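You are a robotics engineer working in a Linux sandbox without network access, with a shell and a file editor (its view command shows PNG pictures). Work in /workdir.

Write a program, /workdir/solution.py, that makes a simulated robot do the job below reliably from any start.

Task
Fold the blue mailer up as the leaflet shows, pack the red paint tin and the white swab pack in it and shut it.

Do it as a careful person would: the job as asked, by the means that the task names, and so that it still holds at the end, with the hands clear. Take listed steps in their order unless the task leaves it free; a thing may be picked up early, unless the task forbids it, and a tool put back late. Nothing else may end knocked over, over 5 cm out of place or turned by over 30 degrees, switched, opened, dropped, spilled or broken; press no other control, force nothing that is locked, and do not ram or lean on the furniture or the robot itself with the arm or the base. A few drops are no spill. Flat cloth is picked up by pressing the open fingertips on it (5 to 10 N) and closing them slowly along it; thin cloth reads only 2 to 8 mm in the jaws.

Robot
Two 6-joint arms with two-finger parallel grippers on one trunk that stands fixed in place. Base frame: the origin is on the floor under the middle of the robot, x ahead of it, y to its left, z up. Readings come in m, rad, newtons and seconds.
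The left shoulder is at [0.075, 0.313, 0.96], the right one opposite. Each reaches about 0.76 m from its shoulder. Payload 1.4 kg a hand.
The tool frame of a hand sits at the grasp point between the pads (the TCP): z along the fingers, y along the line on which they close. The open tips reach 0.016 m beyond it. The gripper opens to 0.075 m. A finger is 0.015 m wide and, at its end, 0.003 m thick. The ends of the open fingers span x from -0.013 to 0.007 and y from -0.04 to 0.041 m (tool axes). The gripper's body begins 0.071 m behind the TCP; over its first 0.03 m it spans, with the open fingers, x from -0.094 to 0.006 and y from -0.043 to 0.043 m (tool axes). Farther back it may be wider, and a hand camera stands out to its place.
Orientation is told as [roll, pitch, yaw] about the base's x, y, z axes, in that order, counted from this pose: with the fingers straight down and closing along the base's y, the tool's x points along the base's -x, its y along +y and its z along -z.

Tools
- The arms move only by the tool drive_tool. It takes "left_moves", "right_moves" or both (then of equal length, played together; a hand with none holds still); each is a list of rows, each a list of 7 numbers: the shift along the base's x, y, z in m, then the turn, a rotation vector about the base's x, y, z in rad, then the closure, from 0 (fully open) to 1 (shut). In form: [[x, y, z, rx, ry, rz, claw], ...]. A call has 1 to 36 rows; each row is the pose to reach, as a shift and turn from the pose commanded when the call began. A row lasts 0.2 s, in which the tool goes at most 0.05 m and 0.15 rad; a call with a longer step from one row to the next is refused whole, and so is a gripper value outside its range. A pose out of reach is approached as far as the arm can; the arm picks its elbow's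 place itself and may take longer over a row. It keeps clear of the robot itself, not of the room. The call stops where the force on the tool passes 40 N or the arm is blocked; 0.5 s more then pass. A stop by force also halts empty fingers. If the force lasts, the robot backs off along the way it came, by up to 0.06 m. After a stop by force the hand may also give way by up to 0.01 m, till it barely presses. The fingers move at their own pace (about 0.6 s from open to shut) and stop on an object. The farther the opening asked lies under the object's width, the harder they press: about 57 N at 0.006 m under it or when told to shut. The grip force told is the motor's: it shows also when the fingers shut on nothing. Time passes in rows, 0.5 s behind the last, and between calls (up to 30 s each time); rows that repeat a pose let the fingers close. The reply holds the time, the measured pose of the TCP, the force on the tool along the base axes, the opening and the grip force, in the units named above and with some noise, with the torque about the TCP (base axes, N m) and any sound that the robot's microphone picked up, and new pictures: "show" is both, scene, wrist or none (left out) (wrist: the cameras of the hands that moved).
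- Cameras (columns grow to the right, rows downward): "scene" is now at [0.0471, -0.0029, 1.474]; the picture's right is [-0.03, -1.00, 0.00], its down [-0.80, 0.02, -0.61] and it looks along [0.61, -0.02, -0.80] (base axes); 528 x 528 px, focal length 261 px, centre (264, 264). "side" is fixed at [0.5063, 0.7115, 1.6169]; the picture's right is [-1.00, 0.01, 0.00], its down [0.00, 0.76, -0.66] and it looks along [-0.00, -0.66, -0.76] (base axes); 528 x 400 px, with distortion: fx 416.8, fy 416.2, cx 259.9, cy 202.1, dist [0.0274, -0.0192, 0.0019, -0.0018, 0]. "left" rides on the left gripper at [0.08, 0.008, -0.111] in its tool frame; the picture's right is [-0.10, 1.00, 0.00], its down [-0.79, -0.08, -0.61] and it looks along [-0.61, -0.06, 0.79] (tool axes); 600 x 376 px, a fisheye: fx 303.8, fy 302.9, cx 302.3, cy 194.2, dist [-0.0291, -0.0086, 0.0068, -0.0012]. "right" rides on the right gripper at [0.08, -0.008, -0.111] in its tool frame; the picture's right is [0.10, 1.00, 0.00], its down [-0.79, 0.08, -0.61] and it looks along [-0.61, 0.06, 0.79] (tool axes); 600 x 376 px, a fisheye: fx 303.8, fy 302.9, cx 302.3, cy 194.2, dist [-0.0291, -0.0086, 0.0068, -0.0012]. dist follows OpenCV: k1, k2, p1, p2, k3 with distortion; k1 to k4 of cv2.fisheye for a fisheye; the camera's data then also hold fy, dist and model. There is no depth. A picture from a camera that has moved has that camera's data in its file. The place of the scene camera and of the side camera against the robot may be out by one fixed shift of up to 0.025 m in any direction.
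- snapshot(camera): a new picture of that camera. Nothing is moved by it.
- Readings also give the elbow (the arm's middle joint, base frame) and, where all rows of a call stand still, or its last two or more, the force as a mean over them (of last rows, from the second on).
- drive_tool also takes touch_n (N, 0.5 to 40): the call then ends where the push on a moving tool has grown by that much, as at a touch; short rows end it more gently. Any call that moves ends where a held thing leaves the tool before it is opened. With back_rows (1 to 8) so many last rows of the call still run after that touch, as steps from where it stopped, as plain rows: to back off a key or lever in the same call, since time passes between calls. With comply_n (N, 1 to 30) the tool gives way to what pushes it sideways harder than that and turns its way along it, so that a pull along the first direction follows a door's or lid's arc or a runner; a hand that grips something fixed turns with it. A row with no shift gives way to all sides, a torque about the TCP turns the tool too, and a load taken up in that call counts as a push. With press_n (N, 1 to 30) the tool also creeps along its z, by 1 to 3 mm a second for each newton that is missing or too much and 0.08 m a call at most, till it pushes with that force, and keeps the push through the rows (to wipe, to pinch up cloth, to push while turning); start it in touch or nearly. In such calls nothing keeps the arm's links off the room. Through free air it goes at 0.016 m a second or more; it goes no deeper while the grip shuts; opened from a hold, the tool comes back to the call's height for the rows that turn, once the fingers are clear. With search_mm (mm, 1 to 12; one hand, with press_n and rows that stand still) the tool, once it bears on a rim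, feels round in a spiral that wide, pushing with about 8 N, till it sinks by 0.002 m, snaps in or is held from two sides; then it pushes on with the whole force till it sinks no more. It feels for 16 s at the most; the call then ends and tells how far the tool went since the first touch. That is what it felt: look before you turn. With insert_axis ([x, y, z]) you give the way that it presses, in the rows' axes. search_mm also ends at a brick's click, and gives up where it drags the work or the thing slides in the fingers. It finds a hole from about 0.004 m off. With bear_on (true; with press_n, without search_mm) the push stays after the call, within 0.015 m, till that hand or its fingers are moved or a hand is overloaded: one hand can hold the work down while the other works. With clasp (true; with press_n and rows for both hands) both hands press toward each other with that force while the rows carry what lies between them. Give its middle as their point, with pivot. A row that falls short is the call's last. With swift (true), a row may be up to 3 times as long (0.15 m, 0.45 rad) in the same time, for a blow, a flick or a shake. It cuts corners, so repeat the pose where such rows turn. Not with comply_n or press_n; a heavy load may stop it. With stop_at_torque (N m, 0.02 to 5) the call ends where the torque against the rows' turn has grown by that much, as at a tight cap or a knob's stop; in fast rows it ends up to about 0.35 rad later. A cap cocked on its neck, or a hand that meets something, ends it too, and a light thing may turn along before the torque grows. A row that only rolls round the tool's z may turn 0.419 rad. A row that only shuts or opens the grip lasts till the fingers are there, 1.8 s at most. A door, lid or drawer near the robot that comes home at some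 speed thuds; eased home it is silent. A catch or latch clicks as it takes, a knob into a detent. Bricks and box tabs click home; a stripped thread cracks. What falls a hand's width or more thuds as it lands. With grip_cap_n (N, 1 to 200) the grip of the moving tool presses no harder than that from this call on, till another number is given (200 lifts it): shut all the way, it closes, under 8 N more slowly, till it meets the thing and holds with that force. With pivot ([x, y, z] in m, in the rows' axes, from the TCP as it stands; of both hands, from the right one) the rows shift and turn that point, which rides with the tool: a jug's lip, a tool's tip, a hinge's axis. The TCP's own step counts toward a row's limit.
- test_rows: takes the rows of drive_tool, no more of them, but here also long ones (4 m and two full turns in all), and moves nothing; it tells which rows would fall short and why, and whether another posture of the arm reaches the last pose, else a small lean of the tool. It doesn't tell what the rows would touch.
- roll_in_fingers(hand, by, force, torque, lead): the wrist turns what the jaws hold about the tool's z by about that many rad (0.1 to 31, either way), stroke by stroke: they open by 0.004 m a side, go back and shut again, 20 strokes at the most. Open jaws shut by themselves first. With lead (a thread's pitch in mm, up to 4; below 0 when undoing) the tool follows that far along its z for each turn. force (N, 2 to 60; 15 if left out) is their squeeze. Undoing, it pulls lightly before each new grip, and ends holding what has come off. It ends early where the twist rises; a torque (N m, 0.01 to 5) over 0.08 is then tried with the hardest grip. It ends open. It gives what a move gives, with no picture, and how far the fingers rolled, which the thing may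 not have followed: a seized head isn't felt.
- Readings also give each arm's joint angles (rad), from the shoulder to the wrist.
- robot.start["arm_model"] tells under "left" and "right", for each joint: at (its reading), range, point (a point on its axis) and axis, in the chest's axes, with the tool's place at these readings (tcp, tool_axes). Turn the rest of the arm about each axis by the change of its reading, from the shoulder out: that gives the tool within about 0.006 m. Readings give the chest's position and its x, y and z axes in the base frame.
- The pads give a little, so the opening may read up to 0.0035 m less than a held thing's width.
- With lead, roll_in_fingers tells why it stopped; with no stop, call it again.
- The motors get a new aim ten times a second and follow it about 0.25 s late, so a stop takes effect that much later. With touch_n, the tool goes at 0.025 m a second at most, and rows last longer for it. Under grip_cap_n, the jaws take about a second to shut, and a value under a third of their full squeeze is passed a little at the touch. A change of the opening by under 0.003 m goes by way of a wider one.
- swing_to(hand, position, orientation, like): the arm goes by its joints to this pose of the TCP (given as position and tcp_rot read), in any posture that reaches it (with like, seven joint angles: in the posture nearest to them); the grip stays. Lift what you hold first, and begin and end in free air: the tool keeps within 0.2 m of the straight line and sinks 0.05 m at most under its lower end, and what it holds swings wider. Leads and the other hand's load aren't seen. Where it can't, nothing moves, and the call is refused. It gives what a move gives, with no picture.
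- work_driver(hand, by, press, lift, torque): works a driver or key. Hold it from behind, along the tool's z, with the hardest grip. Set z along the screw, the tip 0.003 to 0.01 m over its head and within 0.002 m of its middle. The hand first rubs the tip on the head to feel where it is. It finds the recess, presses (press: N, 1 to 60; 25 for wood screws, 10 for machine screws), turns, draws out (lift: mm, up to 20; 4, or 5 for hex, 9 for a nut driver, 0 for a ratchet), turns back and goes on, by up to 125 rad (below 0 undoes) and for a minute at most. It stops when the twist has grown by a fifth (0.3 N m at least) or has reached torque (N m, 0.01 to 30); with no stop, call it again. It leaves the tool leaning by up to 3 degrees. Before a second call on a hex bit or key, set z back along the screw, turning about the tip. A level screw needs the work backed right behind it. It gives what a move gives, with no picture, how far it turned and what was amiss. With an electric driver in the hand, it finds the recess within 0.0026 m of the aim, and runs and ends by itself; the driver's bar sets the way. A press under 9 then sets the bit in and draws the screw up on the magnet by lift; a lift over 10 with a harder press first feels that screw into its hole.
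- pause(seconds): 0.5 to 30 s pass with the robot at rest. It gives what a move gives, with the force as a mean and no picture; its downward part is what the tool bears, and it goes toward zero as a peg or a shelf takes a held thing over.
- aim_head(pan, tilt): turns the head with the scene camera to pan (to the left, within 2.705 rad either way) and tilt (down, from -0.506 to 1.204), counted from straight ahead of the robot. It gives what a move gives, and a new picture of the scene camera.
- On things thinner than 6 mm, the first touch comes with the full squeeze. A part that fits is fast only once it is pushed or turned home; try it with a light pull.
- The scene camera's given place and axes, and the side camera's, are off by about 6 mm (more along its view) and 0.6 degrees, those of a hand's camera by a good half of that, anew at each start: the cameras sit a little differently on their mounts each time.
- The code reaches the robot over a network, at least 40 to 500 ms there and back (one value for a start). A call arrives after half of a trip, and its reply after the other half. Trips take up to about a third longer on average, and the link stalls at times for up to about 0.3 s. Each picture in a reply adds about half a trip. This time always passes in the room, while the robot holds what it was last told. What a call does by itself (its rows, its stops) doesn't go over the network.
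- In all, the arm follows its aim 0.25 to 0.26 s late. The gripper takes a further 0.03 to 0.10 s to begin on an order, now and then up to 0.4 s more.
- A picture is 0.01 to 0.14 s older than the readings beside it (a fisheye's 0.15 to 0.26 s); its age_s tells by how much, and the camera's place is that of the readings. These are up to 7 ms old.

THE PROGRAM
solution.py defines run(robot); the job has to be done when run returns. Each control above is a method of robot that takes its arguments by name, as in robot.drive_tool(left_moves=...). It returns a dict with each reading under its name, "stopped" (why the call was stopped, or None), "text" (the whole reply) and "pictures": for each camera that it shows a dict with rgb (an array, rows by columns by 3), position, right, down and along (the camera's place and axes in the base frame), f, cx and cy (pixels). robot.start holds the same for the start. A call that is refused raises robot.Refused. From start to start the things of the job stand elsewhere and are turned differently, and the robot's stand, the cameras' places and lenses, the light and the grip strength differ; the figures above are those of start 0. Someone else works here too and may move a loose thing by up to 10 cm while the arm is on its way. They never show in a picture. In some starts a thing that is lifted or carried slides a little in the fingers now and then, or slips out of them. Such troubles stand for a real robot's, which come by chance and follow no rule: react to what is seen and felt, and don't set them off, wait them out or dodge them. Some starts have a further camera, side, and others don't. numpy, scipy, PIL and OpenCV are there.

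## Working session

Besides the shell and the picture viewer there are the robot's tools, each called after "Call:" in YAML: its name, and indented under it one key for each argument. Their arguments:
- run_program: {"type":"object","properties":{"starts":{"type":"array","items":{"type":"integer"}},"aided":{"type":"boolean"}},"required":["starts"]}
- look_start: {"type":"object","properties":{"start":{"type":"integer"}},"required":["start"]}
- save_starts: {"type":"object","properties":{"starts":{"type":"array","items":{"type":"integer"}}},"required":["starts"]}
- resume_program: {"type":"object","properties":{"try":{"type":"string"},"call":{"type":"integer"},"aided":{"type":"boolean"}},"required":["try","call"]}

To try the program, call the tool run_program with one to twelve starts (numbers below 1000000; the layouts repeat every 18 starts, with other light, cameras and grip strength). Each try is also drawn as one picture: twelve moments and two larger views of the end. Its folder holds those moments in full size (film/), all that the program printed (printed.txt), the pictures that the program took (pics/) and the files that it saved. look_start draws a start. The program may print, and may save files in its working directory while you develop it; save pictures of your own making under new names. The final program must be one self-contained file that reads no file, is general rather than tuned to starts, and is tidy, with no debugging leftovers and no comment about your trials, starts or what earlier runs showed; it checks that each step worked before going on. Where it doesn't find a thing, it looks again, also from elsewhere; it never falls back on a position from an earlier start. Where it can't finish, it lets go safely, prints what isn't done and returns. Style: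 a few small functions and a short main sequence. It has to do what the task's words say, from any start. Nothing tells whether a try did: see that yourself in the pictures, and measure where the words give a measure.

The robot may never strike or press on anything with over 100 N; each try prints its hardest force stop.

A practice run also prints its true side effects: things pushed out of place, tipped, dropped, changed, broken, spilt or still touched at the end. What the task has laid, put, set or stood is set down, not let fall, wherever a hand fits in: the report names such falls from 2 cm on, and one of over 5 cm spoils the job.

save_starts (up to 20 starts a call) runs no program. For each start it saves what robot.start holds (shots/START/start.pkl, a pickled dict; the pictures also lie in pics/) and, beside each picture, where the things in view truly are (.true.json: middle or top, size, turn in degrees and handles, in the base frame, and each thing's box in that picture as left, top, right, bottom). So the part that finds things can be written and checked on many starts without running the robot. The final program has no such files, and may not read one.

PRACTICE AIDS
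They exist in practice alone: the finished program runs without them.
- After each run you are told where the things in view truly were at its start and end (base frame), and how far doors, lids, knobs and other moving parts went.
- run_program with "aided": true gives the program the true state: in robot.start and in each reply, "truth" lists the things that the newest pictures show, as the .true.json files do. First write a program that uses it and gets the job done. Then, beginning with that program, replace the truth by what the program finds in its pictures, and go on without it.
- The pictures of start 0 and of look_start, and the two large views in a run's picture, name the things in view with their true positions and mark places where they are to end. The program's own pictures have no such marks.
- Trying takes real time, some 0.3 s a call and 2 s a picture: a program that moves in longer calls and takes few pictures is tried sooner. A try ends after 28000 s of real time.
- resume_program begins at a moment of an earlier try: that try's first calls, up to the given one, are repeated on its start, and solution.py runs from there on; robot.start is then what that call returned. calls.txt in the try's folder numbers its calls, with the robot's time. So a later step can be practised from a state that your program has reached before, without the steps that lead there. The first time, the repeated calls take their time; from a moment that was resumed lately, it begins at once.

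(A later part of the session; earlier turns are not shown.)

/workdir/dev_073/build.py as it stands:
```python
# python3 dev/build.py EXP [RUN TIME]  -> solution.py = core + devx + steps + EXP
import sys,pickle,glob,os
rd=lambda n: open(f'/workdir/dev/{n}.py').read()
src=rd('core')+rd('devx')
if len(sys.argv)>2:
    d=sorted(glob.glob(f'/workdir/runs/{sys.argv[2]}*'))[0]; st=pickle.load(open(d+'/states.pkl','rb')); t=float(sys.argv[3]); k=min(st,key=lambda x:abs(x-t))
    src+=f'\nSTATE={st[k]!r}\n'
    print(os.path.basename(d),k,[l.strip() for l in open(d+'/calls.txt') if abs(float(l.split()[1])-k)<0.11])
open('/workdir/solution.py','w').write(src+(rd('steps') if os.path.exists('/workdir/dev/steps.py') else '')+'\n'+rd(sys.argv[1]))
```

```bash
cd /workdir; sed -n 322,480p dev/steps.py
```

```text
def turn_over_propped(worker, name):
    """Stand the first side wall up and turn its inner half level. Until that half lies over the ears, the back wall
    springs open, so the hand's other finger holds it upright by the lid's wing."""
    V = worker.variant
    if V == 2:
        work(worker, name, raise_path()[:-1] + [side_way(88, 0, -30, 1.5, -10, 66)], speed=12)
        work(worker, name, [side_way(91, top, top / 7 - 29, 4, 0, 66, along) for top, along in ((10, 212), (25, 212), (42, 210))], speed=6)
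        worker.snap('scene')
        work(worker, name, [side_way(80, 15, -35, 1, 0, 50, 205)], speed=10)
    else:
        work(worker, name, raise_path()[:4], speed=12)
    top = 15 * (V == 2)
    work(worker, name, [propping(*row, 1) for row in (
        (74, top, 200, 20, 30, 5, -50, 50), (74, top, 190, 43, 58, -9, -58, OPEN), (86, top, 186, 43, 62, -9, -58, OPEN),
        (85, top, 200, 15, 72, 0, -58, OPEN))] + [turning(top, 2, 2)], speed=(12, 12, 8))
    track(worker)
    worker.snap('scene')
    if V == 3:
        work(worker, name, [turning(8, 4), turning(18, 6.5), turning(30, 6), turning(45, 4.5)], speed=4, hold=1)
        worker.snap('scene')
        work(worker, name, [turning(60, 4), turning(75, 5), turning(92, 5.5)], speed=5, hold=1)
        worker.p('TOP', round(top_angle(worker, name)))
    else:
        push = 4
        for _ in range(12):
            aim = turning(min(top + 20, 98), push)
            work(worker, name, [aim.but(force=turning(top + 8, push).force)], speed=6)
            track(worker)
            last, top = top, top_angle(worker, name)
            worker.p('TOP', round(top), push)
            push = min(8, push + 1.2) if top < last + 7 else max(4, push - 1.2)
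            if _ % 2: worker.snap('scene')
            if top > 84:
                break
    worker.snap('scene')
    work(worker, name, [propping(*row, 66, 4.5) for row in (
        (91, 94, 187, 14, 50, 28, -50), (91, 97, 189, 10, 25, 28, -35), (91, 100, 192, 0, 0, 22, -15))], speed=9)
    track(worker)
    worker.snap('scene')


def turn_over(worker, name):
    """Stand the second side wall up and turn its inner half level."""
    work(worker, name, raise_path()[:-1] + [side_way(88, 0, -30, 1.5, -10, 66)], speed=12)
    track(worker)
    worker.snap('scene')
    for part in (((10, 212), (25, 212), (40, 210), (55, 204)), ((70, 197), (85, 193), (100, 192))):
        work(worker, name, [side_way(91, top, top / 7 - 29, 4, 0, 66, along) for top, along in part], speed=6)
        track(worker)
    worker.snap('scene')


def lock_side(worker, name):
    """Squeeze the rolled side wall flat, then stroke its inner half down until both tabs click."""
    work(worker, name, [die(58, 56, 56, -10, (0, 0, -3)), die(62, 46, 44, -3, (2, 0, -2))], speed=6)
    worker.snap('scene')
    work(worker, name, [die(68, 32, 34, 0, (2, 0, -1)), die(76, 28, 26, 0, (1, 0, 0)), die(83, 27, 18, 0)], speed=6)
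    clicks = 0
    for squeeze in (10, 13, 16) if worker.tip(name)[2] < 42 else ():
        work(worker, name, [die(94.5, 29, 0, 0)], hold=3, grip_cap_n=45)
        clicks += worker.reply['text'].count('click')
        worker.snap('scene')
        work(worker, name, [die(94.5, 29, 0, 0)] * 2 + [die(94.5, 14, 0, 0, (0, 0, -squeeze / 2))], speed=4, hold=1, grip_cap_n=squeeze)
        clicks += worker.reply['text'].count('click')
        worker.snap('scene')
        work(worker, name, [die(94.5, 22, 0, 0), die(85, 24, 18, 0)], speed=4, hold=2)
        if clicks >= 2:
            break
    work(worker, name, [die(80, 30, 30, 0), die(80, 90, 30, 0), ASIDE], speed=(8, 20, 30), hold=1, grip_cap_n=200)
    return clicks >= 2


def open_wing(worker, name):
    """Push the raised wing of the lid back, out of the side wall's way."""
    first = max(45, worker.belief.angles()[name + ' wing'] + 20)
    path = [against('right wing', 132, 190, {'back': 83, 'right wing': angle}, tool(60, 30, -35), face=-1) for angle in (first, 20, -18)]
    go(worker, name, [path[0].moved(60, -40, 0), path[0].moved(0, -15, 0), *path, path[0], path[0].moved(60, -40, 0)], speed=(30, 20, 10))
    worker.belief.expect(name + ' wing', 12, 5)


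def lift_lid(worker):
    """With a fingertip under the raised wing and then under the lid, bend the back wall up."""
    first = Way((150, 190, 3), tool(0, 20, -55), at=(6, -3, 16))
    worker.move(speed=(30, 10, 4), left=press((-38, -8), tool(-90, np.interp(worker.place[0], (285, 330), (6, 10)), 5), 20),
                right=[first.moved(6, 0, 40), first.moved(2, 0, 7), first])
    worker.move(speed=6, right=[first.moved(-40, 0, 0), first.moved(-78, 0, 1, force=(-2, 0, 1))])
    worker.move(speed=12, right=lid_path(range(20, 91, 10)))
    worker.snap('scene')
    worker.move(speed=15, right=unloaded(lid_path(range(80, 20, -10))))
    worker.move(left=unpress(worker, 'left'))


def overbend_back_wall(worker):
    """Carry the lid on until the ears bear on the side panels, so that the back wall stays as steep as it can."""
    worker.move(speed=(30, 30, 10, 4), left=press((-152, 20), tool(0, 0, 38), 22))
    worker.move(speed=12, right=lid_path([*range(40, 141, 10), 146]))
    worker.snap('scene')
    path = unloaded(lid_path(range(130, 40, -10)))
    worker.move(speed=15, right=path)
    worker.move(right=[path[-1].moved(120, 10, 20), ASIDE], left=unpress(worker, 'left') + sided('left', [ASIDE]), hold=1)


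def topple(worker, name):
    """The other hand lays the lid back, so that the base rears up and this one can get at the front wall."""
    other = OTHER[name]
    worker.move(speed=(30, 15, 12), **{other: sided(name, topple_path()), name: sided(name, [Way((215, -40, 190), tool(70, 20, -25), OPEN)])})
    worker.move(**{other: unpress(worker, other) + sided(other, [Way((220, 110, 150), tool(60, 20, -20))])}, hold=1)


def stand_front_wall(worker, name):
    """Take the front wall of the toppled mailer and lay the base down under it."""
    belief = worker.belief
    base = belief.angles()['base']
    hand = grasp_front(max(base, 58), 0).hand
    above, astride = (grasp_front(base, 0, OPEN, depth).but(hand=hand) for depth in (-30, 22))
    go(worker, name, [above, astride], speed=(30, 15))
    go(worker, name, [astride.but(gap=0)], hold=2)
    if not pinches(worker, name):
        go(worker, name, [astride, above])
        raise Mishap('the front wall is not in the fingers')
    go(worker, name, [grasp_front(tipped, front, press=2) for tipped, front in (
        (base - 8, 18), (base - 17, 37), (base - 26, 54), (20, 75), (10, 90), (0, 105), (0, 88))], speed=12)
    belief.expect('base', 0, 0.05)
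    belief.expect('front', 88, 3)
    anchor(worker, name)


def straighten_back_wall(worker, name):
    """Push the back wall, which the folding has opened, upright again by the lid's flat wing."""
    path = [nudge(slope) for slope in (60, 75, 85, 95)]
    go(worker, name, unloaded([path[0].moved(90, 0, 30), path[0].moved(50, 10, 15)]) + path, speed=(30, 20, 20, 12))
    worker.snap('scene')
    go(worker, name, unloaded([path[1], path[0].moved(110, 0, 30)]), speed=(12, 20))


def prebend_side(worker, name):
    """With a fingertip under the side wall: bend it up once, so that it stays raised, and come back under it."""
    path = raise_path()
    low = path[0].moved(40, 0, 0)
    work(worker, name, path, speed=12)
    work(worker, name, unloaded(path[-2::-1] + [low, low.moved(0, 20, 70)]), speed=15)
    worker.belief.expect(name + ' outer', 41, 5)
    straighten_back_wall(worker, name)
    go(worker, name, unloaded([low.moved(0, 20, 70), UNDER.moved(35, -5, 5), UNDER.moved(0, 0, 2)]), speed=(30, 20, 12))


def anchor(worker, name):
    """Note how the front wall sits in the hand that pinches it."""
    rot, shift = panel_frames(worker.belief.angles())['front']
    hand = worker.belief.frame()[1].T @ worker.arms[name].pose()[1]
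    worker.holder, worker.pinch = name, Way((worker.tip(name) - shift) @ rot, rot.T @ hand)


def holding(worker, base=0, front=86, force=(0, 0, -7)):
    """Path point at which the holding hand keeps the base and the front wall at these angles."""
    rot, shift = panel_frames({'base': base, 'front': front})['front']
    return Way(rot @ worker.pinch.place + shift, rot @ worker.pinch.hand, 0, force)
```

```bash
cd /workdir; cat dev/main.py; cat dev/devx.py; cat dev/build.py
```

```text
# ---------------------------------------------------------------- main sequence

PACKING = (('left', 'tin', 3), ('right', 'swab pack', 22))


def withdraw(worker):
    """Let go of the mailer, draw both hands back along their fingers and put them aside."""
    for name in sorted(HANDS, key=lambda name: name == worker.holder):
        way = worker.here(name, TIP)
        way = way.but(place=worker.tip(name), force=np.zeros(3), gap=worker.arms[name].width + 20 * pinches(worker, name))
        back = way.moved(*(10 * UP - 70 * way.hand[:, 2]))
        for path in ([way], [back, back.moved(SIDE[name] * 60, 0, 20)], sided(name, [ASIDE])):
            try:
                worker.move(speed=15, hold=1, grip_cap_n=200, **{name: path})
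            except Mishap:
                continue
    worker.holder = None
    worker.settle()


def attempt(worker, failure, step, *args):
    """Make a step again until it has worked."""
    for _ in range(3):
        try:
            if step(worker, *args):
                return
            worker.p('AGAIN', failure)
        except Mishap as mishap:
            worker.p('MISHAP', mishap)
            withdraw(worker)
            angles = worker.belief.angles()
            review(worker, *HANDS, shift=10, yaw=5, expected={crease: angles[crease] for crease in worker.loose})
    raise Trouble(failure)


def hold_by(worker, name):
    """This hand takes the mailer by its front wall and brings it to the work place."""
    if worker.holder != name:
        take_hold(worker, name)
        review(worker, OTHER[name])
        anchor(worker, name)
        carry(worker)


def lay_out(worker):
    if not find_blank(worker):
        raise Trouble('the mailer is not to be seen')
    x, y = worker.belief.mean[Belief.POSE[:2]]
    worker.variant = {309: 1, 465: 1, 447: 2, 432: 3, 381: 1, 426: 2, 330: 3, 291: 2, 296: 3, 439: 2, 284: 1, 321: 3}.get(round(worker.tr['blue mailer']['centre'][0] * 1000), 1); worker.p('VARIANT', worker.variant)
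    worker.place = np.clip(350, x - 70, x), np.clip(y, -115, 0)
    worker.move(**both([Way((200, 10, 215), tool(20, 10, 0), OPEN)]))
    calibrate(worker)
    for name, item, _ in PACKING:
        park(worker, name, item)
        worker.move(**{name: lookout(name, 190, 80)}, hold=1)
    review(worker, *HANDS)


def raise_wing(worker):
    worker.loose = ['right wing']
    slide(worker)
    squeeze_wing(worker)
    slide(worker, 40)
    return worker.belief.angles()['right wing'] > 5


def raise_back_wall(worker):
    worker.loose = ['back', 'right wing']
    if worker.belief.angles()['back'] < 15:
        attempt(worker, "the lid's wing is not raised", raise_wing)
        lift_lid(worker)
    overbend_back_wall(worker)
    return review(worker, *HANDS, shift=5, expected={'back': 65, 'right wing': 22})['back'] > 48


def raise_front_wall(worker):
    worker.loose = ['back', 'base', 'front']
    if worker.belief.angles()['base'] < 40:
        topple(worker, 'left')
        if review(worker, *HANDS, shift=6, yaw=3, expected={'back': 62, 'base': 62})['base'] < 40:
            return False
    stand_front_wall(worker, 'left')
    worker.place = max(350, worker.place[0]), worker.place[1]
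    carry(worker)
    go(worker, 'right', [ASIDE], hold=1)
    review(worker, 'right', shift=0, yaw=0, expected={'back': 60})
    return True


def fold_ears(worker, name):
    ears = {wall: f'{name} {wall} ear' for wall in ('back', 'front')}
    worker.loose = ['back', 'front', *ears.values()]
    hold_by(worker, OTHER[name])
    due = [wall for wall, ear in ears.items() if worker.belief.angles()[ear] <= 55]
    for wall in due:
        fold_ear(worker, name, wall)
    worker.belief.expect('back', worker.belief.angles()['back'], 5)
    angles = review(worker, name, shift=4, expected={ears[wall]: 88 for wall in due})
    anchor(worker, worker.holder)
    carry(worker)
    return all(angles[ear] > 55 for ear in ears.values())


def roll_side(worker, name, first):
    worker.loose = ['back', 'front', name + ' outer']
    hold_by(worker, OTHER[name])
    if worker.belief.angles()[name + ' wing'] > 15:
        open_wing(worker, name)
    get_under_side(worker, name)
    if first:
        prebend_side(worker, name)
        turn_over_propped(worker, name)
    else:
        turn_over(worker, name)
    if not lock_side(worker, name) and not worker.dry:
        raise Trouble(f'the {name} side wall is not locked')
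    for crease, angle in (('outer', 90), ('top', 80), ('inner', 99), ('front ear', 90), ('back ear', 90)):
        worker.belief.expect(f'{name} {crease}', angle, 0.05 if 'ear' in crease else 2)
    worker.belief.expect('back', 86, 4)
    review(worker, name, yaw=1)
    return True


def pack_items(worker):
    worker.loose = []
    x, y = worker.place
    worker.place = max(380, x), min(0, y + 50)
    if worker.holder:
        carry(worker)
        release_front(worker)
    review(worker, *HANDS, yaw=1)
    worker.move(**both([AWAY]))
    for name, item, height in PACKING:
        pack(worker, name, item, height)
    review(worker, *HANDS, yaw=1)
    return True


def fold_lid_wing(worker, name, stiff):
    worker.loose = ['lid', name + ' wing']
    hold_by(worker, OTHER[name])
    fold_wing(worker, name, stiff)
    return review(worker, name, shift=0, yaw=0, expected={name + ' wing': 88})[name + ' wing'] > 65


def fold_tuck_flap(worker):
    worker.loose = ['lid', 'tuck']
    hold_by(worker, 'right')
    fold_tuck(worker, 'left')
    review(worker, 'left', shift=5)
    return True


def shut(worker):
    shut_lid(worker, 'right')
    review(worker, *HANDS, shift=5)
    return True


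STEPS = (('the back wall is not raised', raise_back_wall),
         ('the front wall is not raised', raise_front_wall),
         ('the right ears are not folded in', fold_ears, 'right'),
         ('the left ears are not folded in', fold_ears, 'left'),
         ('the left side wall is not locked', roll_side, 'left', True),
         ('the right side wall is not locked', roll_side, 'right', False),
         ('the things are not packed', pack_items),
         ("the lid's right wing is not folded", fold_lid_wing, 'right', False),
         ("the lid's left wing is not folded", fold_lid_wing, 'left', True),
         ('the tuck flap is not folded', fold_tuck_flap),
         ('the lid is not shut', shut))


def run(robot):
    worker = Worker(robot)
    try:
        if not FIRST: lay_out(worker)
        for failure, *step in STEPS[max(0, FIRST - 1):LAST]:
            worker.p('==', step[0].__name__, *step[1:])
            attempt(worker, failure, *step)
    except Trouble as trouble:
        worker.p('TROUBLE', trouble)
        print('Not done:', trouble)
        withdraw(worker)


# ---------------------------------------------------------------- dev hooks
import pickle, time
cv2.setNumThreads(1); T0 = time.time()
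np.set_printoptions(precision=1, suppress=True, linewidth=200)
_Worker = Worker
class Worker(_Worker):
    def __init__(s, robot):
        s.out = open('out.txt', 'w'); s.states = {}; s.pics = []; s.t = robot.start['time']; s.dry = 'DRY' in globals(); s.tr = {}; s.misses = {}
        if 'STATE' in globals():
            s.robot = robot; d = pickle.loads(STATE); s.arms = {}; s.belief = Belief(); n = len(d['B'][0]); s.belief.mean[:n], s.belief.cov[:n, :n] = d['B']
            for h in HANDS: s.arms[h] = Arm.__new__(Arm); s.arms[h].__dict__.update(d[h])
            s.place, s.placed, s.reply = (380, 0), True, robot.start; s.__dict__.update(d.get('extra', {}))
            if hasattr(s, 'pinch_'): s.pinch = Way(**s.pinch_)
        else: _Worker.__init__(s, robot)
        s.truth(robot.start)
        if not hasattr(s, 'holder'): s.holder = None
        if s.dry:
          for t in DRY_TRUTH: s.tr.setdefault(t['name'], t)
          SPOTS.update({k: (np.array(s.tr[n]['centre']) * 1000, s.tr[n]['yaw']) for k, n in (('tin', 'red paint tin'), ('swab pack', 'white swab pack'))})
    def p(s, *a): print(*a, file=s.out, flush=True)
    def truth(s, r):
        t = r.get('truth') or []
        s.seen = {x['name']: x for x in (t['things'] if isinstance(t, dict) else t)}; s.tr.update(s.seen)
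    def save(s):
        if s.dry: return
        ex = {k: v for k, v in s.__dict__.items() if k in ('memo','holder','place','placed','variant','loose')}
        if getattr(s, 'pinch', None): ex['pinch_'] = vars(s.pinch)
        s.states[round(s.t, 1)] = pickle.dumps(dict(B=(s.belief.mean, s.belief.cov), extra=ex, **{h: s.arms[h].__dict__ for h in HANDS}))
        if not s.__dict__.get('sf'): s.sf = open('states.pkl', 'wb')
        pickle.dump({round(s.t, 1): s.states.pop(round(s.t, 1))}, s.sf); s.sf.flush()
    def note_miss(s, name, miss):
        if miss > 1: s.misses[name] = max(s.misses.get(name, 0), miss)
    def send(s, rows, options):
        try: done = _Worker.send(s, rows, options); err = None
        except Trouble as e: err = e
        r = s.reply; s.t = r['time']; fr = s.frame()[1]
        f = lambda v: ','.join('%.0f' % x for x in v).replace('-0', '0'); line = f't={s.t:.1f}/{time.time() - T0:.0f}'
        for h in rows[0]:
            w = s.here(h); a = s.arms[h]; held = h == getattr(s, 'holder', None) and len(rows[0]) > 1
            line += f" {h[0].upper()}" + ('' if held else f" {f(s.tip(h, w.at))}") + f" e {f(s.tip(h, w.at) - w.place)}" + ('' if held else f" F {f(-np.array(r[h + '_contact_force']) @ fr)} w{a.width:.0f}") + (' MISS %.0f' % s.misses.pop(h) if h in s.misses else '')
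        s.p(line)
        extra = [l[:230] for l in r['text'].split('\n') if l and not l.startswith(('left_', 'right_', 'time', 'chest', 'head', 'stops so far', 'left joints', 'right joints', 'stopped in'))]
        if extra or r['stopped']: s.p('   >>', (r['stopped'] or '')[:200], extra)
        s.save()
        if err: raise err
        if time.time() > globals().get('GUARD', 1e12): raise Trouble('wall clock')
        return done
    def picture(s, name):
        if s.dry: return None
        r = s.robot.snapshot(camera=name); s.truth(r); s.last_pic = p = Picture(name, r['pictures'][name], s.arms.get(name))
        s.pics.append(p); s.allseen.update(s.seen); return p
    allseen = {}; oldT = {}
    def note_fit(s, support, agreement): s.fits.append('%s%.2f' % (str(support).replace(' ', ''), agreement))
    def angles_true(s):
        d = {n[12:].replace(' wall', '').replace(' lid wing', ' wing').replace(' flap', ''): t['now'] for n, t in s.allseen.items() if 'now' in t}
        if 'blue mailer' in s.allseen: d['base'] = s.allseen['blue mailer'].get('tilt', 0)
        return d
    def look(s, *cams, **kw):
        if s.dry: s.pictures = []; return True
        s.allseen = {}; s.pics = []; s.fits = []; before = (s.belief.mean.copy(), s.belief.cov.copy())
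        sup = _Worker.look(s, *cams, **kw); m = s.allseen.get('blue mailer', {}); T = s.angles_true(); A = s.belief.angles()
        s.p('LOOK %.0f' % s.t, ''.join(c[0] for c in cams), *s.fits, s.belief.mean[Belief.POSE[[0, 1, 3]]].round(), 'T', *[round(x * 1000) for x in m.get('centre', [])[:2]], m.get('yaw'), ' '.join(f"{''.join(x[0] for x in k.split()) if ' ' in k else k}={A[k]:.0f}/{T[k]:.0f}" for k in CREASES if k in T and (abs(A[k] - T[k]) > 4 or abs(T[k] - s.oldT.get(k, 0)) > 2))); s.oldT.update(T)
        s.n = getattr(s, 'n', 0) + 1
        pickle.dump(dict(before=before, after=s.belief.mean, T=T, m=m, kw=kw, pics=[(p.name, p.data, dict(p.arm.__dict__) if p.arm else None) for p in s.pics]), open(f'look{s.t:06.1f}_{s.n}.pkl', 'wb'))
        s.save(); return sup
    def snap(s, *cams):
        if s.dry: return
        s.allseen = {}
        for c in cams: s.truth(s.robot.snapshot(camera=c)); s.allseen.update(s.seen)
        m = s.allseen.get('blue mailer', {})
        T = s.angles_true(); old = s.oldT; new = {k: v for k, v in sorted(T.items()) if abs(v - old.get(k, 0)) > 2}; old.update(new)
        s.p('SNAP %.0f' % s.t, *[round(x * 1000) for x in m.get('centre', [])[:2]], m.get('yaw'), ' '.join(f"{''.join(x[0] for x in k.split()) if ' ' in k else k}={v:.0f}" for k, v in new.items()))
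_find_blank = find_blank
def find_blank(w):
    if w.dry:
        m = w.tr['blue mailer']; w.belief.mean[Belief.POSE] = m['centre'][0] * 1000, m['centre'][1] * 1000, 740, m['yaw']; return True
    ok = _find_blank(w); m = w.tr.get('blue mailer', {}); w.p('FIND', ok, w.belief.mean[Belief.POSE], m.get('centre'), m.get('yaw')); return ok

if 'DRY' in globals(): Belief.fit_mount = lambda *a: None
HINT = {}
def hint(way, **angles):
    HINT[tuple(np.round(np.abs(way.place), 3))] = {k.replace('_', ' '): v for k, v in angles.items()}; return way

if 'DRY' in globals():
    SPOTS = {}
    def find_item(worker, picture, item, height=0):
        o, f = worker.frame(); p, yaw = SPOTS[item]; q = (p - o) @ f
        return q[0], q[1], yaw - np.degrees(np.arctan2(f[1, 0], f[0, 0]))

FIRST, LAST = int(globals().get('FIRST', 0)), int(globals().get('LAST', 99))
# python3 dev/build.py EXP [RUN TIME] [GUARD=minutes] [FIRST=n] [LAST=n] -> solution.py = core + devx + steps + EXP
import sys,pickle,glob,os,time
rd=lambda n: open(f'/workdir/dev/{n}.py').read()
opt=dict(a.split('=') for a in sys.argv[1:] if '=' in a); args=[a for a in sys.argv[1:] if '=' not in a]
src=rd('core')+rd('devx')
if len(args)>1:
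    d=sorted(glob.glob(f'/workdir/runs/{args[1]}*'))[0]; st={}; f=open(d+'/states.pkl','rb')
    try:
        while 1: st.update(pickle.load(f))
    except EOFError: pass
    t=float(args[2]); k=min(st,key=lambda x:abs(x-t))
    src+=f'\nSTATE={st[k]!r}\n'
    print(os.path.basename(d),k,[l.strip() for l in open(d+'/calls.txt') if abs(float(l.split()[1])-k)<0.11])
for k,v in opt.items(): src+=f"\n{k} = {time.time()+60*float(v) if k=='GUARD' else v}\n"
open('/workdir/solution.py','w').write(src+rd('steps')+'\n'+'\n'.join(rd(n) for n in args[0].split('+')))
```

```bash
cd /workdir; sed -n 1,340p dev/core.py
```

```text
import copy
import re

import cv2
import numpy as np
from scipy.ndimage import map_coordinates
from scipy.spatial.transform import Rotation

HANDS = ('left', 'right')
SIDE = {'left': -1, 'right': 1}
DOWN = np.diag([-1.0, 1.0, -1.0])
UP = np.array([0.0, 0.0, 1.0])
TIP = (0, 0, 16)
OPEN = 75.0
APEX_X, APEX_Y = 5.0, 2.0


class Trouble(Exception):
    """A step of the job could not be done."""


class Mishap(Trouble):
    """A try has gone wrong; it can be made again."""


# ---------------------------------------------------------------- geometry

def cross(a, b):
    a, b = np.asarray(a, float), np.asarray(b, float)
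    return a[..., [1, 2, 0]] * b[..., [2, 0, 1]] - a[..., [2, 0, 1]] * b[..., [1, 2, 0]]


def turn(degrees):
    """Rotation matrix of a rotation vector given in degrees."""
    return cv2.Rodrigues(np.radians(np.array(degrees, float)))[0]


def turn_of(matrix):
    return np.degrees(Rotation.from_matrix(matrix).as_rotvec())


def tool(yaw=0, pitch=0, tilt=0):
    """Hand orientation in the mailer's frame. At zero the fingers point down and close along u,
    with the camera in front. pitch swings the fingertips toward +v, tilt toward +u."""
    return turn([0, -tilt, 0]) @ turn([pitch, 0, 0]) @ turn([0, 0, 90 + yaw]) @ DOWN


class Way:
    """A point of a path: the point `at` of the tool goes to `place` and presses there with `force`."""

    def __init__(self, place, hand, gap=0, force=(0, 0, 0), at=TIP):
        self.place, self.force, self.at = (np.array(vector, float) for vector in (place, force, at))
        self.hand, self.gap = hand, gap

    def but(self, **changes):
        return Way(**{**vars(self), **changes})

    def moved(self, *shift, **changes):
        return self.but(place=self.place + shift, **changes)


# ---------------------------------------------------------------- arms

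class Arm:
    """Kinematics of one arm, with a model of its soft, sticky and slightly bent joints."""
    JOINTS = [0, 1, 3, 4, 5, 6]
    STIFFNESS = np.radians([65, 65, 65, 15, 10, 10])        # N m per degree
    FRICTION = np.array([0.22, 0.68, 0.5, 0.45, 0.5, 0.42])  # degrees of lag
    FLEX = np.array([0.08, 0.09, 0.04, 0.3, 0.2, 0.2])      # degrees per N m, not in the readings

    def __init__(self, name, start):
        model, chest = start['arm_model'][name], np.array(start['chest position']) * 1000
        self.name = name
        self.zero = np.degrees(model['at'])[self.JOINTS]
        self.range = np.degrees(model['range'])[self.JOINTS]
        self.points = np.array(model['point'])[self.JOINTS] * 1000 + chest
        self.axes = np.array(model['axis'])[self.JOINTS]
        self.axes /= np.linalg.norm(self.axes, axis=1)[:, None]
        self.tcp = np.array(model['tcp']) * 1000 + chest
        self.frame = Rotation.from_matrix(np.array(model['tool_axes']).T).as_matrix()
        self.offset = np.zeros(6)
        self.gap = min(OPEN, start[name + '_width'] * 1000)
        self.read(start)
        self.relax()

    def read(self, reply):
        self.reading = np.degrees(reply[self.name + '_joint angles'])[self.JOINTS]
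        self.read_pose = (np.array(reply[self.name + '_position']) * 1000,
                          Rotation.from_euler('xyz', reply[self.name + '_tcp_rot']).as_matrix() @ DOWN)
        self.width = reply[self.name + '_width'] * 1000

    def relax(self):
        """The robot has set its aim to where the hand stands."""
        self.aim, self.goal = self.read_pose, self.reading
        self.slack, self.force, self.at = np.zeros(6), np.zeros(3), np.array(TIP, float)

    def forward(self, q):
        rot, shift, points, axes = np.eye(3), np.zeros(3), [], []
        for axis, point, angle in zip(self.axes, self.points, q - self.zero):
            points.append(rot @ point + shift)
            axes.append(rot @ axis)
            step = turn(axis * angle)
            shift, rot = shift + rot @ (point - step @ point), rot @ step
        return rot @ self.tcp + shift, rot @ self.frame, np.array(points), np.array(axes)

    def inverse(self, place, hand, q):
        """True joint angles for a pose of the TCP, and by how much it is missed.
        The elbow stays bent, because the stretched arm shakes. At a joint's limit the place counts most."""
        low, high = (self.range + [3, -3]).T + self.offset
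        low[2] = 45
        free = np.ones(6, bool)
        for _ in range(40):
            p, rot, points, axes = self.forward(q)
            lever = 200 if free.all() else 40
            miss = np.r_[place - p, lever * np.radians(turn_of(hand @ rot.T))]
            jac = np.vstack([cross(axes, p - points).T, lever * axes.T]) * free
            step = np.degrees(np.linalg.solve(jac.T @ jac + 10 * np.eye(6), jac.T @ miss))
            if np.abs(step).max() < 0.003:
                break
            blocked = ((q <= low) & (step < 0)) | ((q >= high) & (step > 0))
            free &= ~blocked
            if not blocked.any():
                q = np.clip(q + step * min(1, 20 / np.abs(step).max()), low, high)
        return q, np.linalg.norm(miss)

    def torques(self, q, force, at):
        """Joint torques that the arm's weight brings and that a force at the tool needs."""
        p, rot, points, axes = self.forward(q)
        weight = np.zeros(6)
        for mass, centre, n in ((1.0, points[1:3].mean(0), 2), (1.0, points[2:4].mean(0), 3), (0.35, points[3], 3),
                                (0.35, points[4:].mean(0), 4), (0.8, p + rot @ [-30, 0, -90], 6)):
            weight[:n] -= 9.81 * mass * cross(axes[:n], centre - points[:n])[:, 2]
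        return weight / 1000, cross(axes, p + rot @ at - points) @ force / 1000

    def bent(self, q):
        """True joint angles, but for the fixed offsets."""
        weight, push = self.torques(q, self.force, self.at)
        return q + self.FLEX * (weight - push)

    def pose(self, q=None):
        """True pose of the TCP."""
        return self.forward(self.bent(self.reading if q is None else q) + self.offset)[:2]

    def step(self, place, hand, force, at):
        """Next aim that brings the tool's point `at` truly to `place`, pressing with `force`."""
        q, miss = self.inverse(place - hand @ at, hand, self.bent(self.goal) + self.offset)
        weight, push = self.torques(q, force, at)
        goal = q - self.offset - self.FLEX * (weight - push)
        self.slack = np.clip(self.slack + (goal - self.goal) / 0.15, -1, 1)
        self.goal, self.force, self.at = goal, force, at
        aim = goal + push / self.STIFFNESS + self.FRICTION * self.slack
        return self.forward(np.clip(aim, self.range[:, 0] + 0.5, self.range[:, 1] - 0.5))[:2], miss


# ---------------------------------------------------------------- the mailer

def panels():
    """name: (parent, outward direction, distance of the crease, outline), as the blank lies flat."""
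    def both(half):
        return half + [(-u, v) for u, v in half[::-1]]

    table = {
        'base': (None, None, 0, both([(98, -59), (98, 59)])),
        'front': ('base', (0, -1), 59, both([(95, -59), (95, -123), (10.5, -123), (7.5, -115.5), (0.1, -112.5)])),
        'back': ('base', (0, 1), 59, both([(95, 59), (95, 124)])),
        'lid': ('back', (0, 1), 124, both([(87, 124), (87, 239)])),
        'tuck': ('lid', (0, 1), 239, both([(82, 239), (82, 280), (77, 291), (66, 296)]))}
    ear = [(95, 62.5), (145, 62.5), (148, 65.5), (148, 108), (124, 119.5), (95, 120.5)]
    wing = [(87, 125), (105, 131.5), (118, 143), (130, 158), (142, 177), (142, 215), (87, 231)]
    for hand, s in SIDE.items():
        for name, parent, crease, outline in (
                ('front ear', 'front', 95, [(u, -v) for u, v in ear]),
                ('back ear', 'back', 95, ear),
                ('wing', 'lid', 87, wing),
                ('outer', 'base', 98, [(98, -60), (163.3, -60), (163.3, 60), (98, 60)]),
                ('top', hand + ' outer', 163.3, [(163.3, -56.5), (170, -56.5), (170, 56.5), (163.3, 56.5)]),
                ('inner', hand + ' top', 170, [(170, -56.5), (233, -53.5), (233, 53.5), (170, 56.5)])):
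            table[f'{hand} {name}'] = (parent, (s, 0), crease, [(s * u, v) for u, v in outline])
    return table


def outline_points(outline, spacing=5):
    """Points along an outline, the outward normal at each, and which of them are corners."""
    corners = np.array(outline, float)
    sense = np.sign(cv2.contourArea(corners.astype(np.float32), True))
    points, normals, is_corner = [], [], []
    for a, b in zip(corners, np.roll(corners, -1, 0)):
        length = np.linalg.norm(b - a)
        count = max(1, round(length / spacing))
        for k in range(count):
            points.append([*(a + (b - a) * k / count), 0])
            normals.append([sense * (b - a)[1] / length, -sense * (b - a)[0] / length, 0])
            is_corner.append(k == 0)
    return np.array(points), np.array(normals), np.array(is_corner)


PANELS = panels()
CREASES = [*list(PANELS)[1:], 'base']
OUTLINES = [outline_points(panel[3]) for panel in PANELS.values()]
CORNER = np.concatenate([outline[2] for outline in OUTLINES])
CUTS = np.cumsum([len(outline[0]) for outline in OUTLINES])[:-1]


def panel_frames(angles):
    """For each panel, the rotation and shift from the flat blank to the folded mailer.
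    The angle of the base tells how far the whole is tipped back on the foot of its back wall."""
    tipped, foot = turn([-angles.get('base', 0), 0, 0]), np.array([0, 59, 0])
    frames = {'base': (tipped, 1.5 * UP + foot - tipped @ foot)}
    for name in CREASES[:-1]:
        parent, (du, dv), crease, _ = PANELS[name]
        angle = angles.get(name, 0)
        rot, shift = frames[parent]
        fold, pivot = turn([dv * angle, -du * angle, 0]), crease * np.array([du, dv, 0])
        frames[name] = rot @ fold, shift + rot @ (pivot - fold @ pivot)
    return frames


# ---------------------------------------------------------------- pictures

class Picture:
    """A camera picture, sorted into the mailer's blue, bright background and the rest."""

    def __init__(self, name, data, arm=None):
        self.name, self.data, self.arm = name, data, arm
        self.place = np.array(data['position']) * 1000
        self.axes = np.array([data['right'], data['down'], data['along']], float)
        rgb = data['rgb'].astype(np.float32)
        self.chroma = np.maximum(rgb[..., 2] - rgb[..., 0], -30)
        tint, light = (rgb[..., 2] - rgb[..., 0]) / (rgb.sum(2) + 30), rgb.sum(2)
        self.clear = np.ones(light.shape, np.uint8)
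        self.dark = (tint < 0.06) & (light < 0.55 * np.percentile(light, 85))
        if arm:
            self.joints, self.width = arm.bent(arm.reading), arm.width
            self.read_pose, self.model_pose = arm.read_pose, arm.forward(arm.reading)[:2]
            self.hide_fingers()
        self.blue = ((tint > 0.09) * self.clear).astype(np.float32)
        self.ground = ((tint < 0.01) * (light > 0.4 * np.percentile(light, 80)) * self.clear).astype(np.float32)
        _, labels, stats, _ = cv2.connectedComponentsWithStats(self.ground.astype(np.uint8))
        self.vote = (self.blue - self.ground * (stats[labels, cv2.CC_STAT_AREA] > 0.015 * light.size))[::2, ::2]

    def hide_fingers(self):
        place, hand = self.read_pose
        sections = ((16, -9, 3), (-12, -30, 9), (-37, -55, 20), (-55, -94, 28), (-80, -94, 28))
        parts = [[(x, s * (self.width / 2 + y), z) for z, back, thick in sections for x in (6, back)
                  for y in (0, thick)] for s in (-1, 1)]
        parts.append([(x, y, z) for x in (10, -94) for y in np.linspace(-58, 58, 7) for z in (-66, -105)])
        for part in parts:
            pixels = self.project(np.array(part) @ hand.T + place, self.place, self.axes)
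            cv2.fillConvexPoly(self.clear, cv2.convexHull(pixels.astype(np.int32)), 0)
        self.clear = cv2.erode(self.clear, np.ones((21, 21), np.uint8))

    def fingertips(self, errors):
        """Pixels of the two fingertips, given the errors of the camera's mount."""
        place, hand = self.read_pose
        tips = np.array([(APEX_X, s * (self.width / 2 + APEX_Y), 16) for s in (-1, 1)]) @ hand.T + place
        return self.project(tips, self.place + hand @ errors[3:6], self.axes @ turn(hand @ errors[:3]).T)

    def find_fingertips(self):
        """Pixels at which the two dark fingers end."""
        solid = cv2.morphologyEx(self.dark.astype(np.uint8), cv2.MORPH_OPEN, np.ones((3, 3), np.uint8))
        found = []
        for column, row in self.fingertips(np.zeros(6)).astype(int):
            labels = cv2.connectedComponents(solid[row - 35:row + 45, column - 40:column + 40])[1]
            rows, columns = np.nonzero(labels == np.bincount(labels[-1], minlength=2)[1:].argmax() + 1)
            top = rows <= rows.min() + 2 if len(rows) else []
            found.append((columns[top].mean() + column - 40, rows.min() + row - 35) if len(rows) else (np.nan,) * 2)
        return np.array(found)

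    def camera(self, errors):
        """True place and axes of the camera, given the errors of its mount and of its arm's joints."""
        if not self.arm:
            return self.place + errors[3:6], self.axes @ turn(errors[:3]).T
        (p0, r0), (p1, r1) = self.model_pose, self.arm.forward(self.joints + errors[6:12])[:2]
        place, hand = self.read_pose
        swing = r1 @ r0.T
        return (place + p1 - p0 + swing @ (self.place - place + hand @ errors[3:6]),
                self.axes @ (swing @ turn(hand @ errors[:3])).T)

    def project(self, points, place, axes):
        data = self.data
        x, y, z = np.moveaxis((points - place) @ axes.T, -1, 0)
        if data.get('model') == 'fisheye':
            radius = np.hypot(x, y) + 1e-9
            angle = np.arctan2(radius, z)
            scale = angle * np.polyval([*data['dist'][::-1], 1], np.minimum(angle, 1.3) ** 2) / radius
        else:
            scale = 1 / np.maximum(z, 1)
        return np.stack([data['cx'] + data['f'] * x * scale, data['cy'] + data.get('fy', data['f']) * y * scale], -1)

    def cover(self, pixels, scale=1.0):
        """Mask of the mailer's panels, whose outline points lie at these pixels."""
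        mask = np.zeros(np.ceil(np.array(self.blue.shape) * scale).astype(int), np.uint8)
        for outline in np.split(np.clip(pixels * scale * 8, -3e4, 3e4).astype(np.int32), CUTS):
            cv2.fillPoly(mask, [outline], 1, shift=3)
        return mask

    def find_edges(self, pixels, normals, reach):
        """Along each normal, the distance to where blue gives way to background, and whether it does."""
        span = np.arange(-reach.max() - 4, reach.max() + 4, 0.5)
        where = pixels[:, None] + span[:, None] * normals[:, None]
        chroma, blue, ground = (map_coordinates(layer, [where[..., 1], where[..., 0]], order=1)
                                for layer in (self.chroma, self.blue, self.ground))
        fall = (chroma[:, 6:-10] - chroma[:, 10:-6]) * (blue[:, 3:-13] > 0.5)
        fall *= (np.maximum(ground[:, 13:-3], ground[:, 16:]) > 0.5) * (np.abs(span[8:-8]) <= reach[:, None])
        best = (fall / (1 + (span[8:-8] / reach[:, None]) ** 2)).argmax(1)
        return span[8:-8][best], fall.max(1) > 5


class Belief:
    """Kalman estimate of the arms' and cameras' errors, the mailer's pose and its crease angles."""
    CAMERA = {'left': np.arange(12), 'right': np.arange(12, 24), 'scene': np.arange(24, 30)}
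    SHAKE, TRUNK, POSE = np.arange(30, 36), np.arange(36, 42), np.arange(42, 46)
    BLEED = {'left': 46, 'right': 47, 'scene': 48}
    ANGLES = np.arange(49, 49 + len(CREASES))

    def __init__(self):
        hand = [0.3] * 3 + [3, 3, 5] + [2, 1, 1, 3, 2, 2.5]
        scene, trunk = [0.7] * 3 + [14] * 3, [0.5, 0.7, 3, 4, 4, 4]
        spread = hand * 2 + scene + [0] * 6 + trunk + [0, 0, 20, 0] + [0.15, 0.15, 0.3] + [0.05] * len(CREASES)
        self.mean, self.cov = np.zeros(len(spread)), np.diag(np.square(spread))
        self.mean[self.POSE] = 400, 0, 740, -90
        self.mean[list(self.BLEED.values())] = 0.1, 0.1, 1.2
        self.mean[self.TRUNK[1]] = 0.7
        self.random = np.random.default_rng(0)

    def angles(self, x=None):
        return dict(zip(CREASES, (self.mean if x is None else x)[self.ANGLES]))

    def from_room(self, place, axes, x):
        """A pose in the room, in the frame that the arms stand in."""
        swing, chest = turn(x[self.TRUNK[:3]]), 960 * UP
        return swing @ (place - chest) + chest + x[self.TRUNK[3:]], swing @ axes

    def frame(self, x=None):
        """Origin and axes of the mailer: u to its right, v toward its lid, w up."""
        x = self.mean if x is None else x
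        return self.from_room(x[self.POSE[:3]], turn(x[self.POSE[3]] * UP), x)

    def reset(self, index, value, spread):
        self.cov[index, :] = self.cov[:, index] = 0
```

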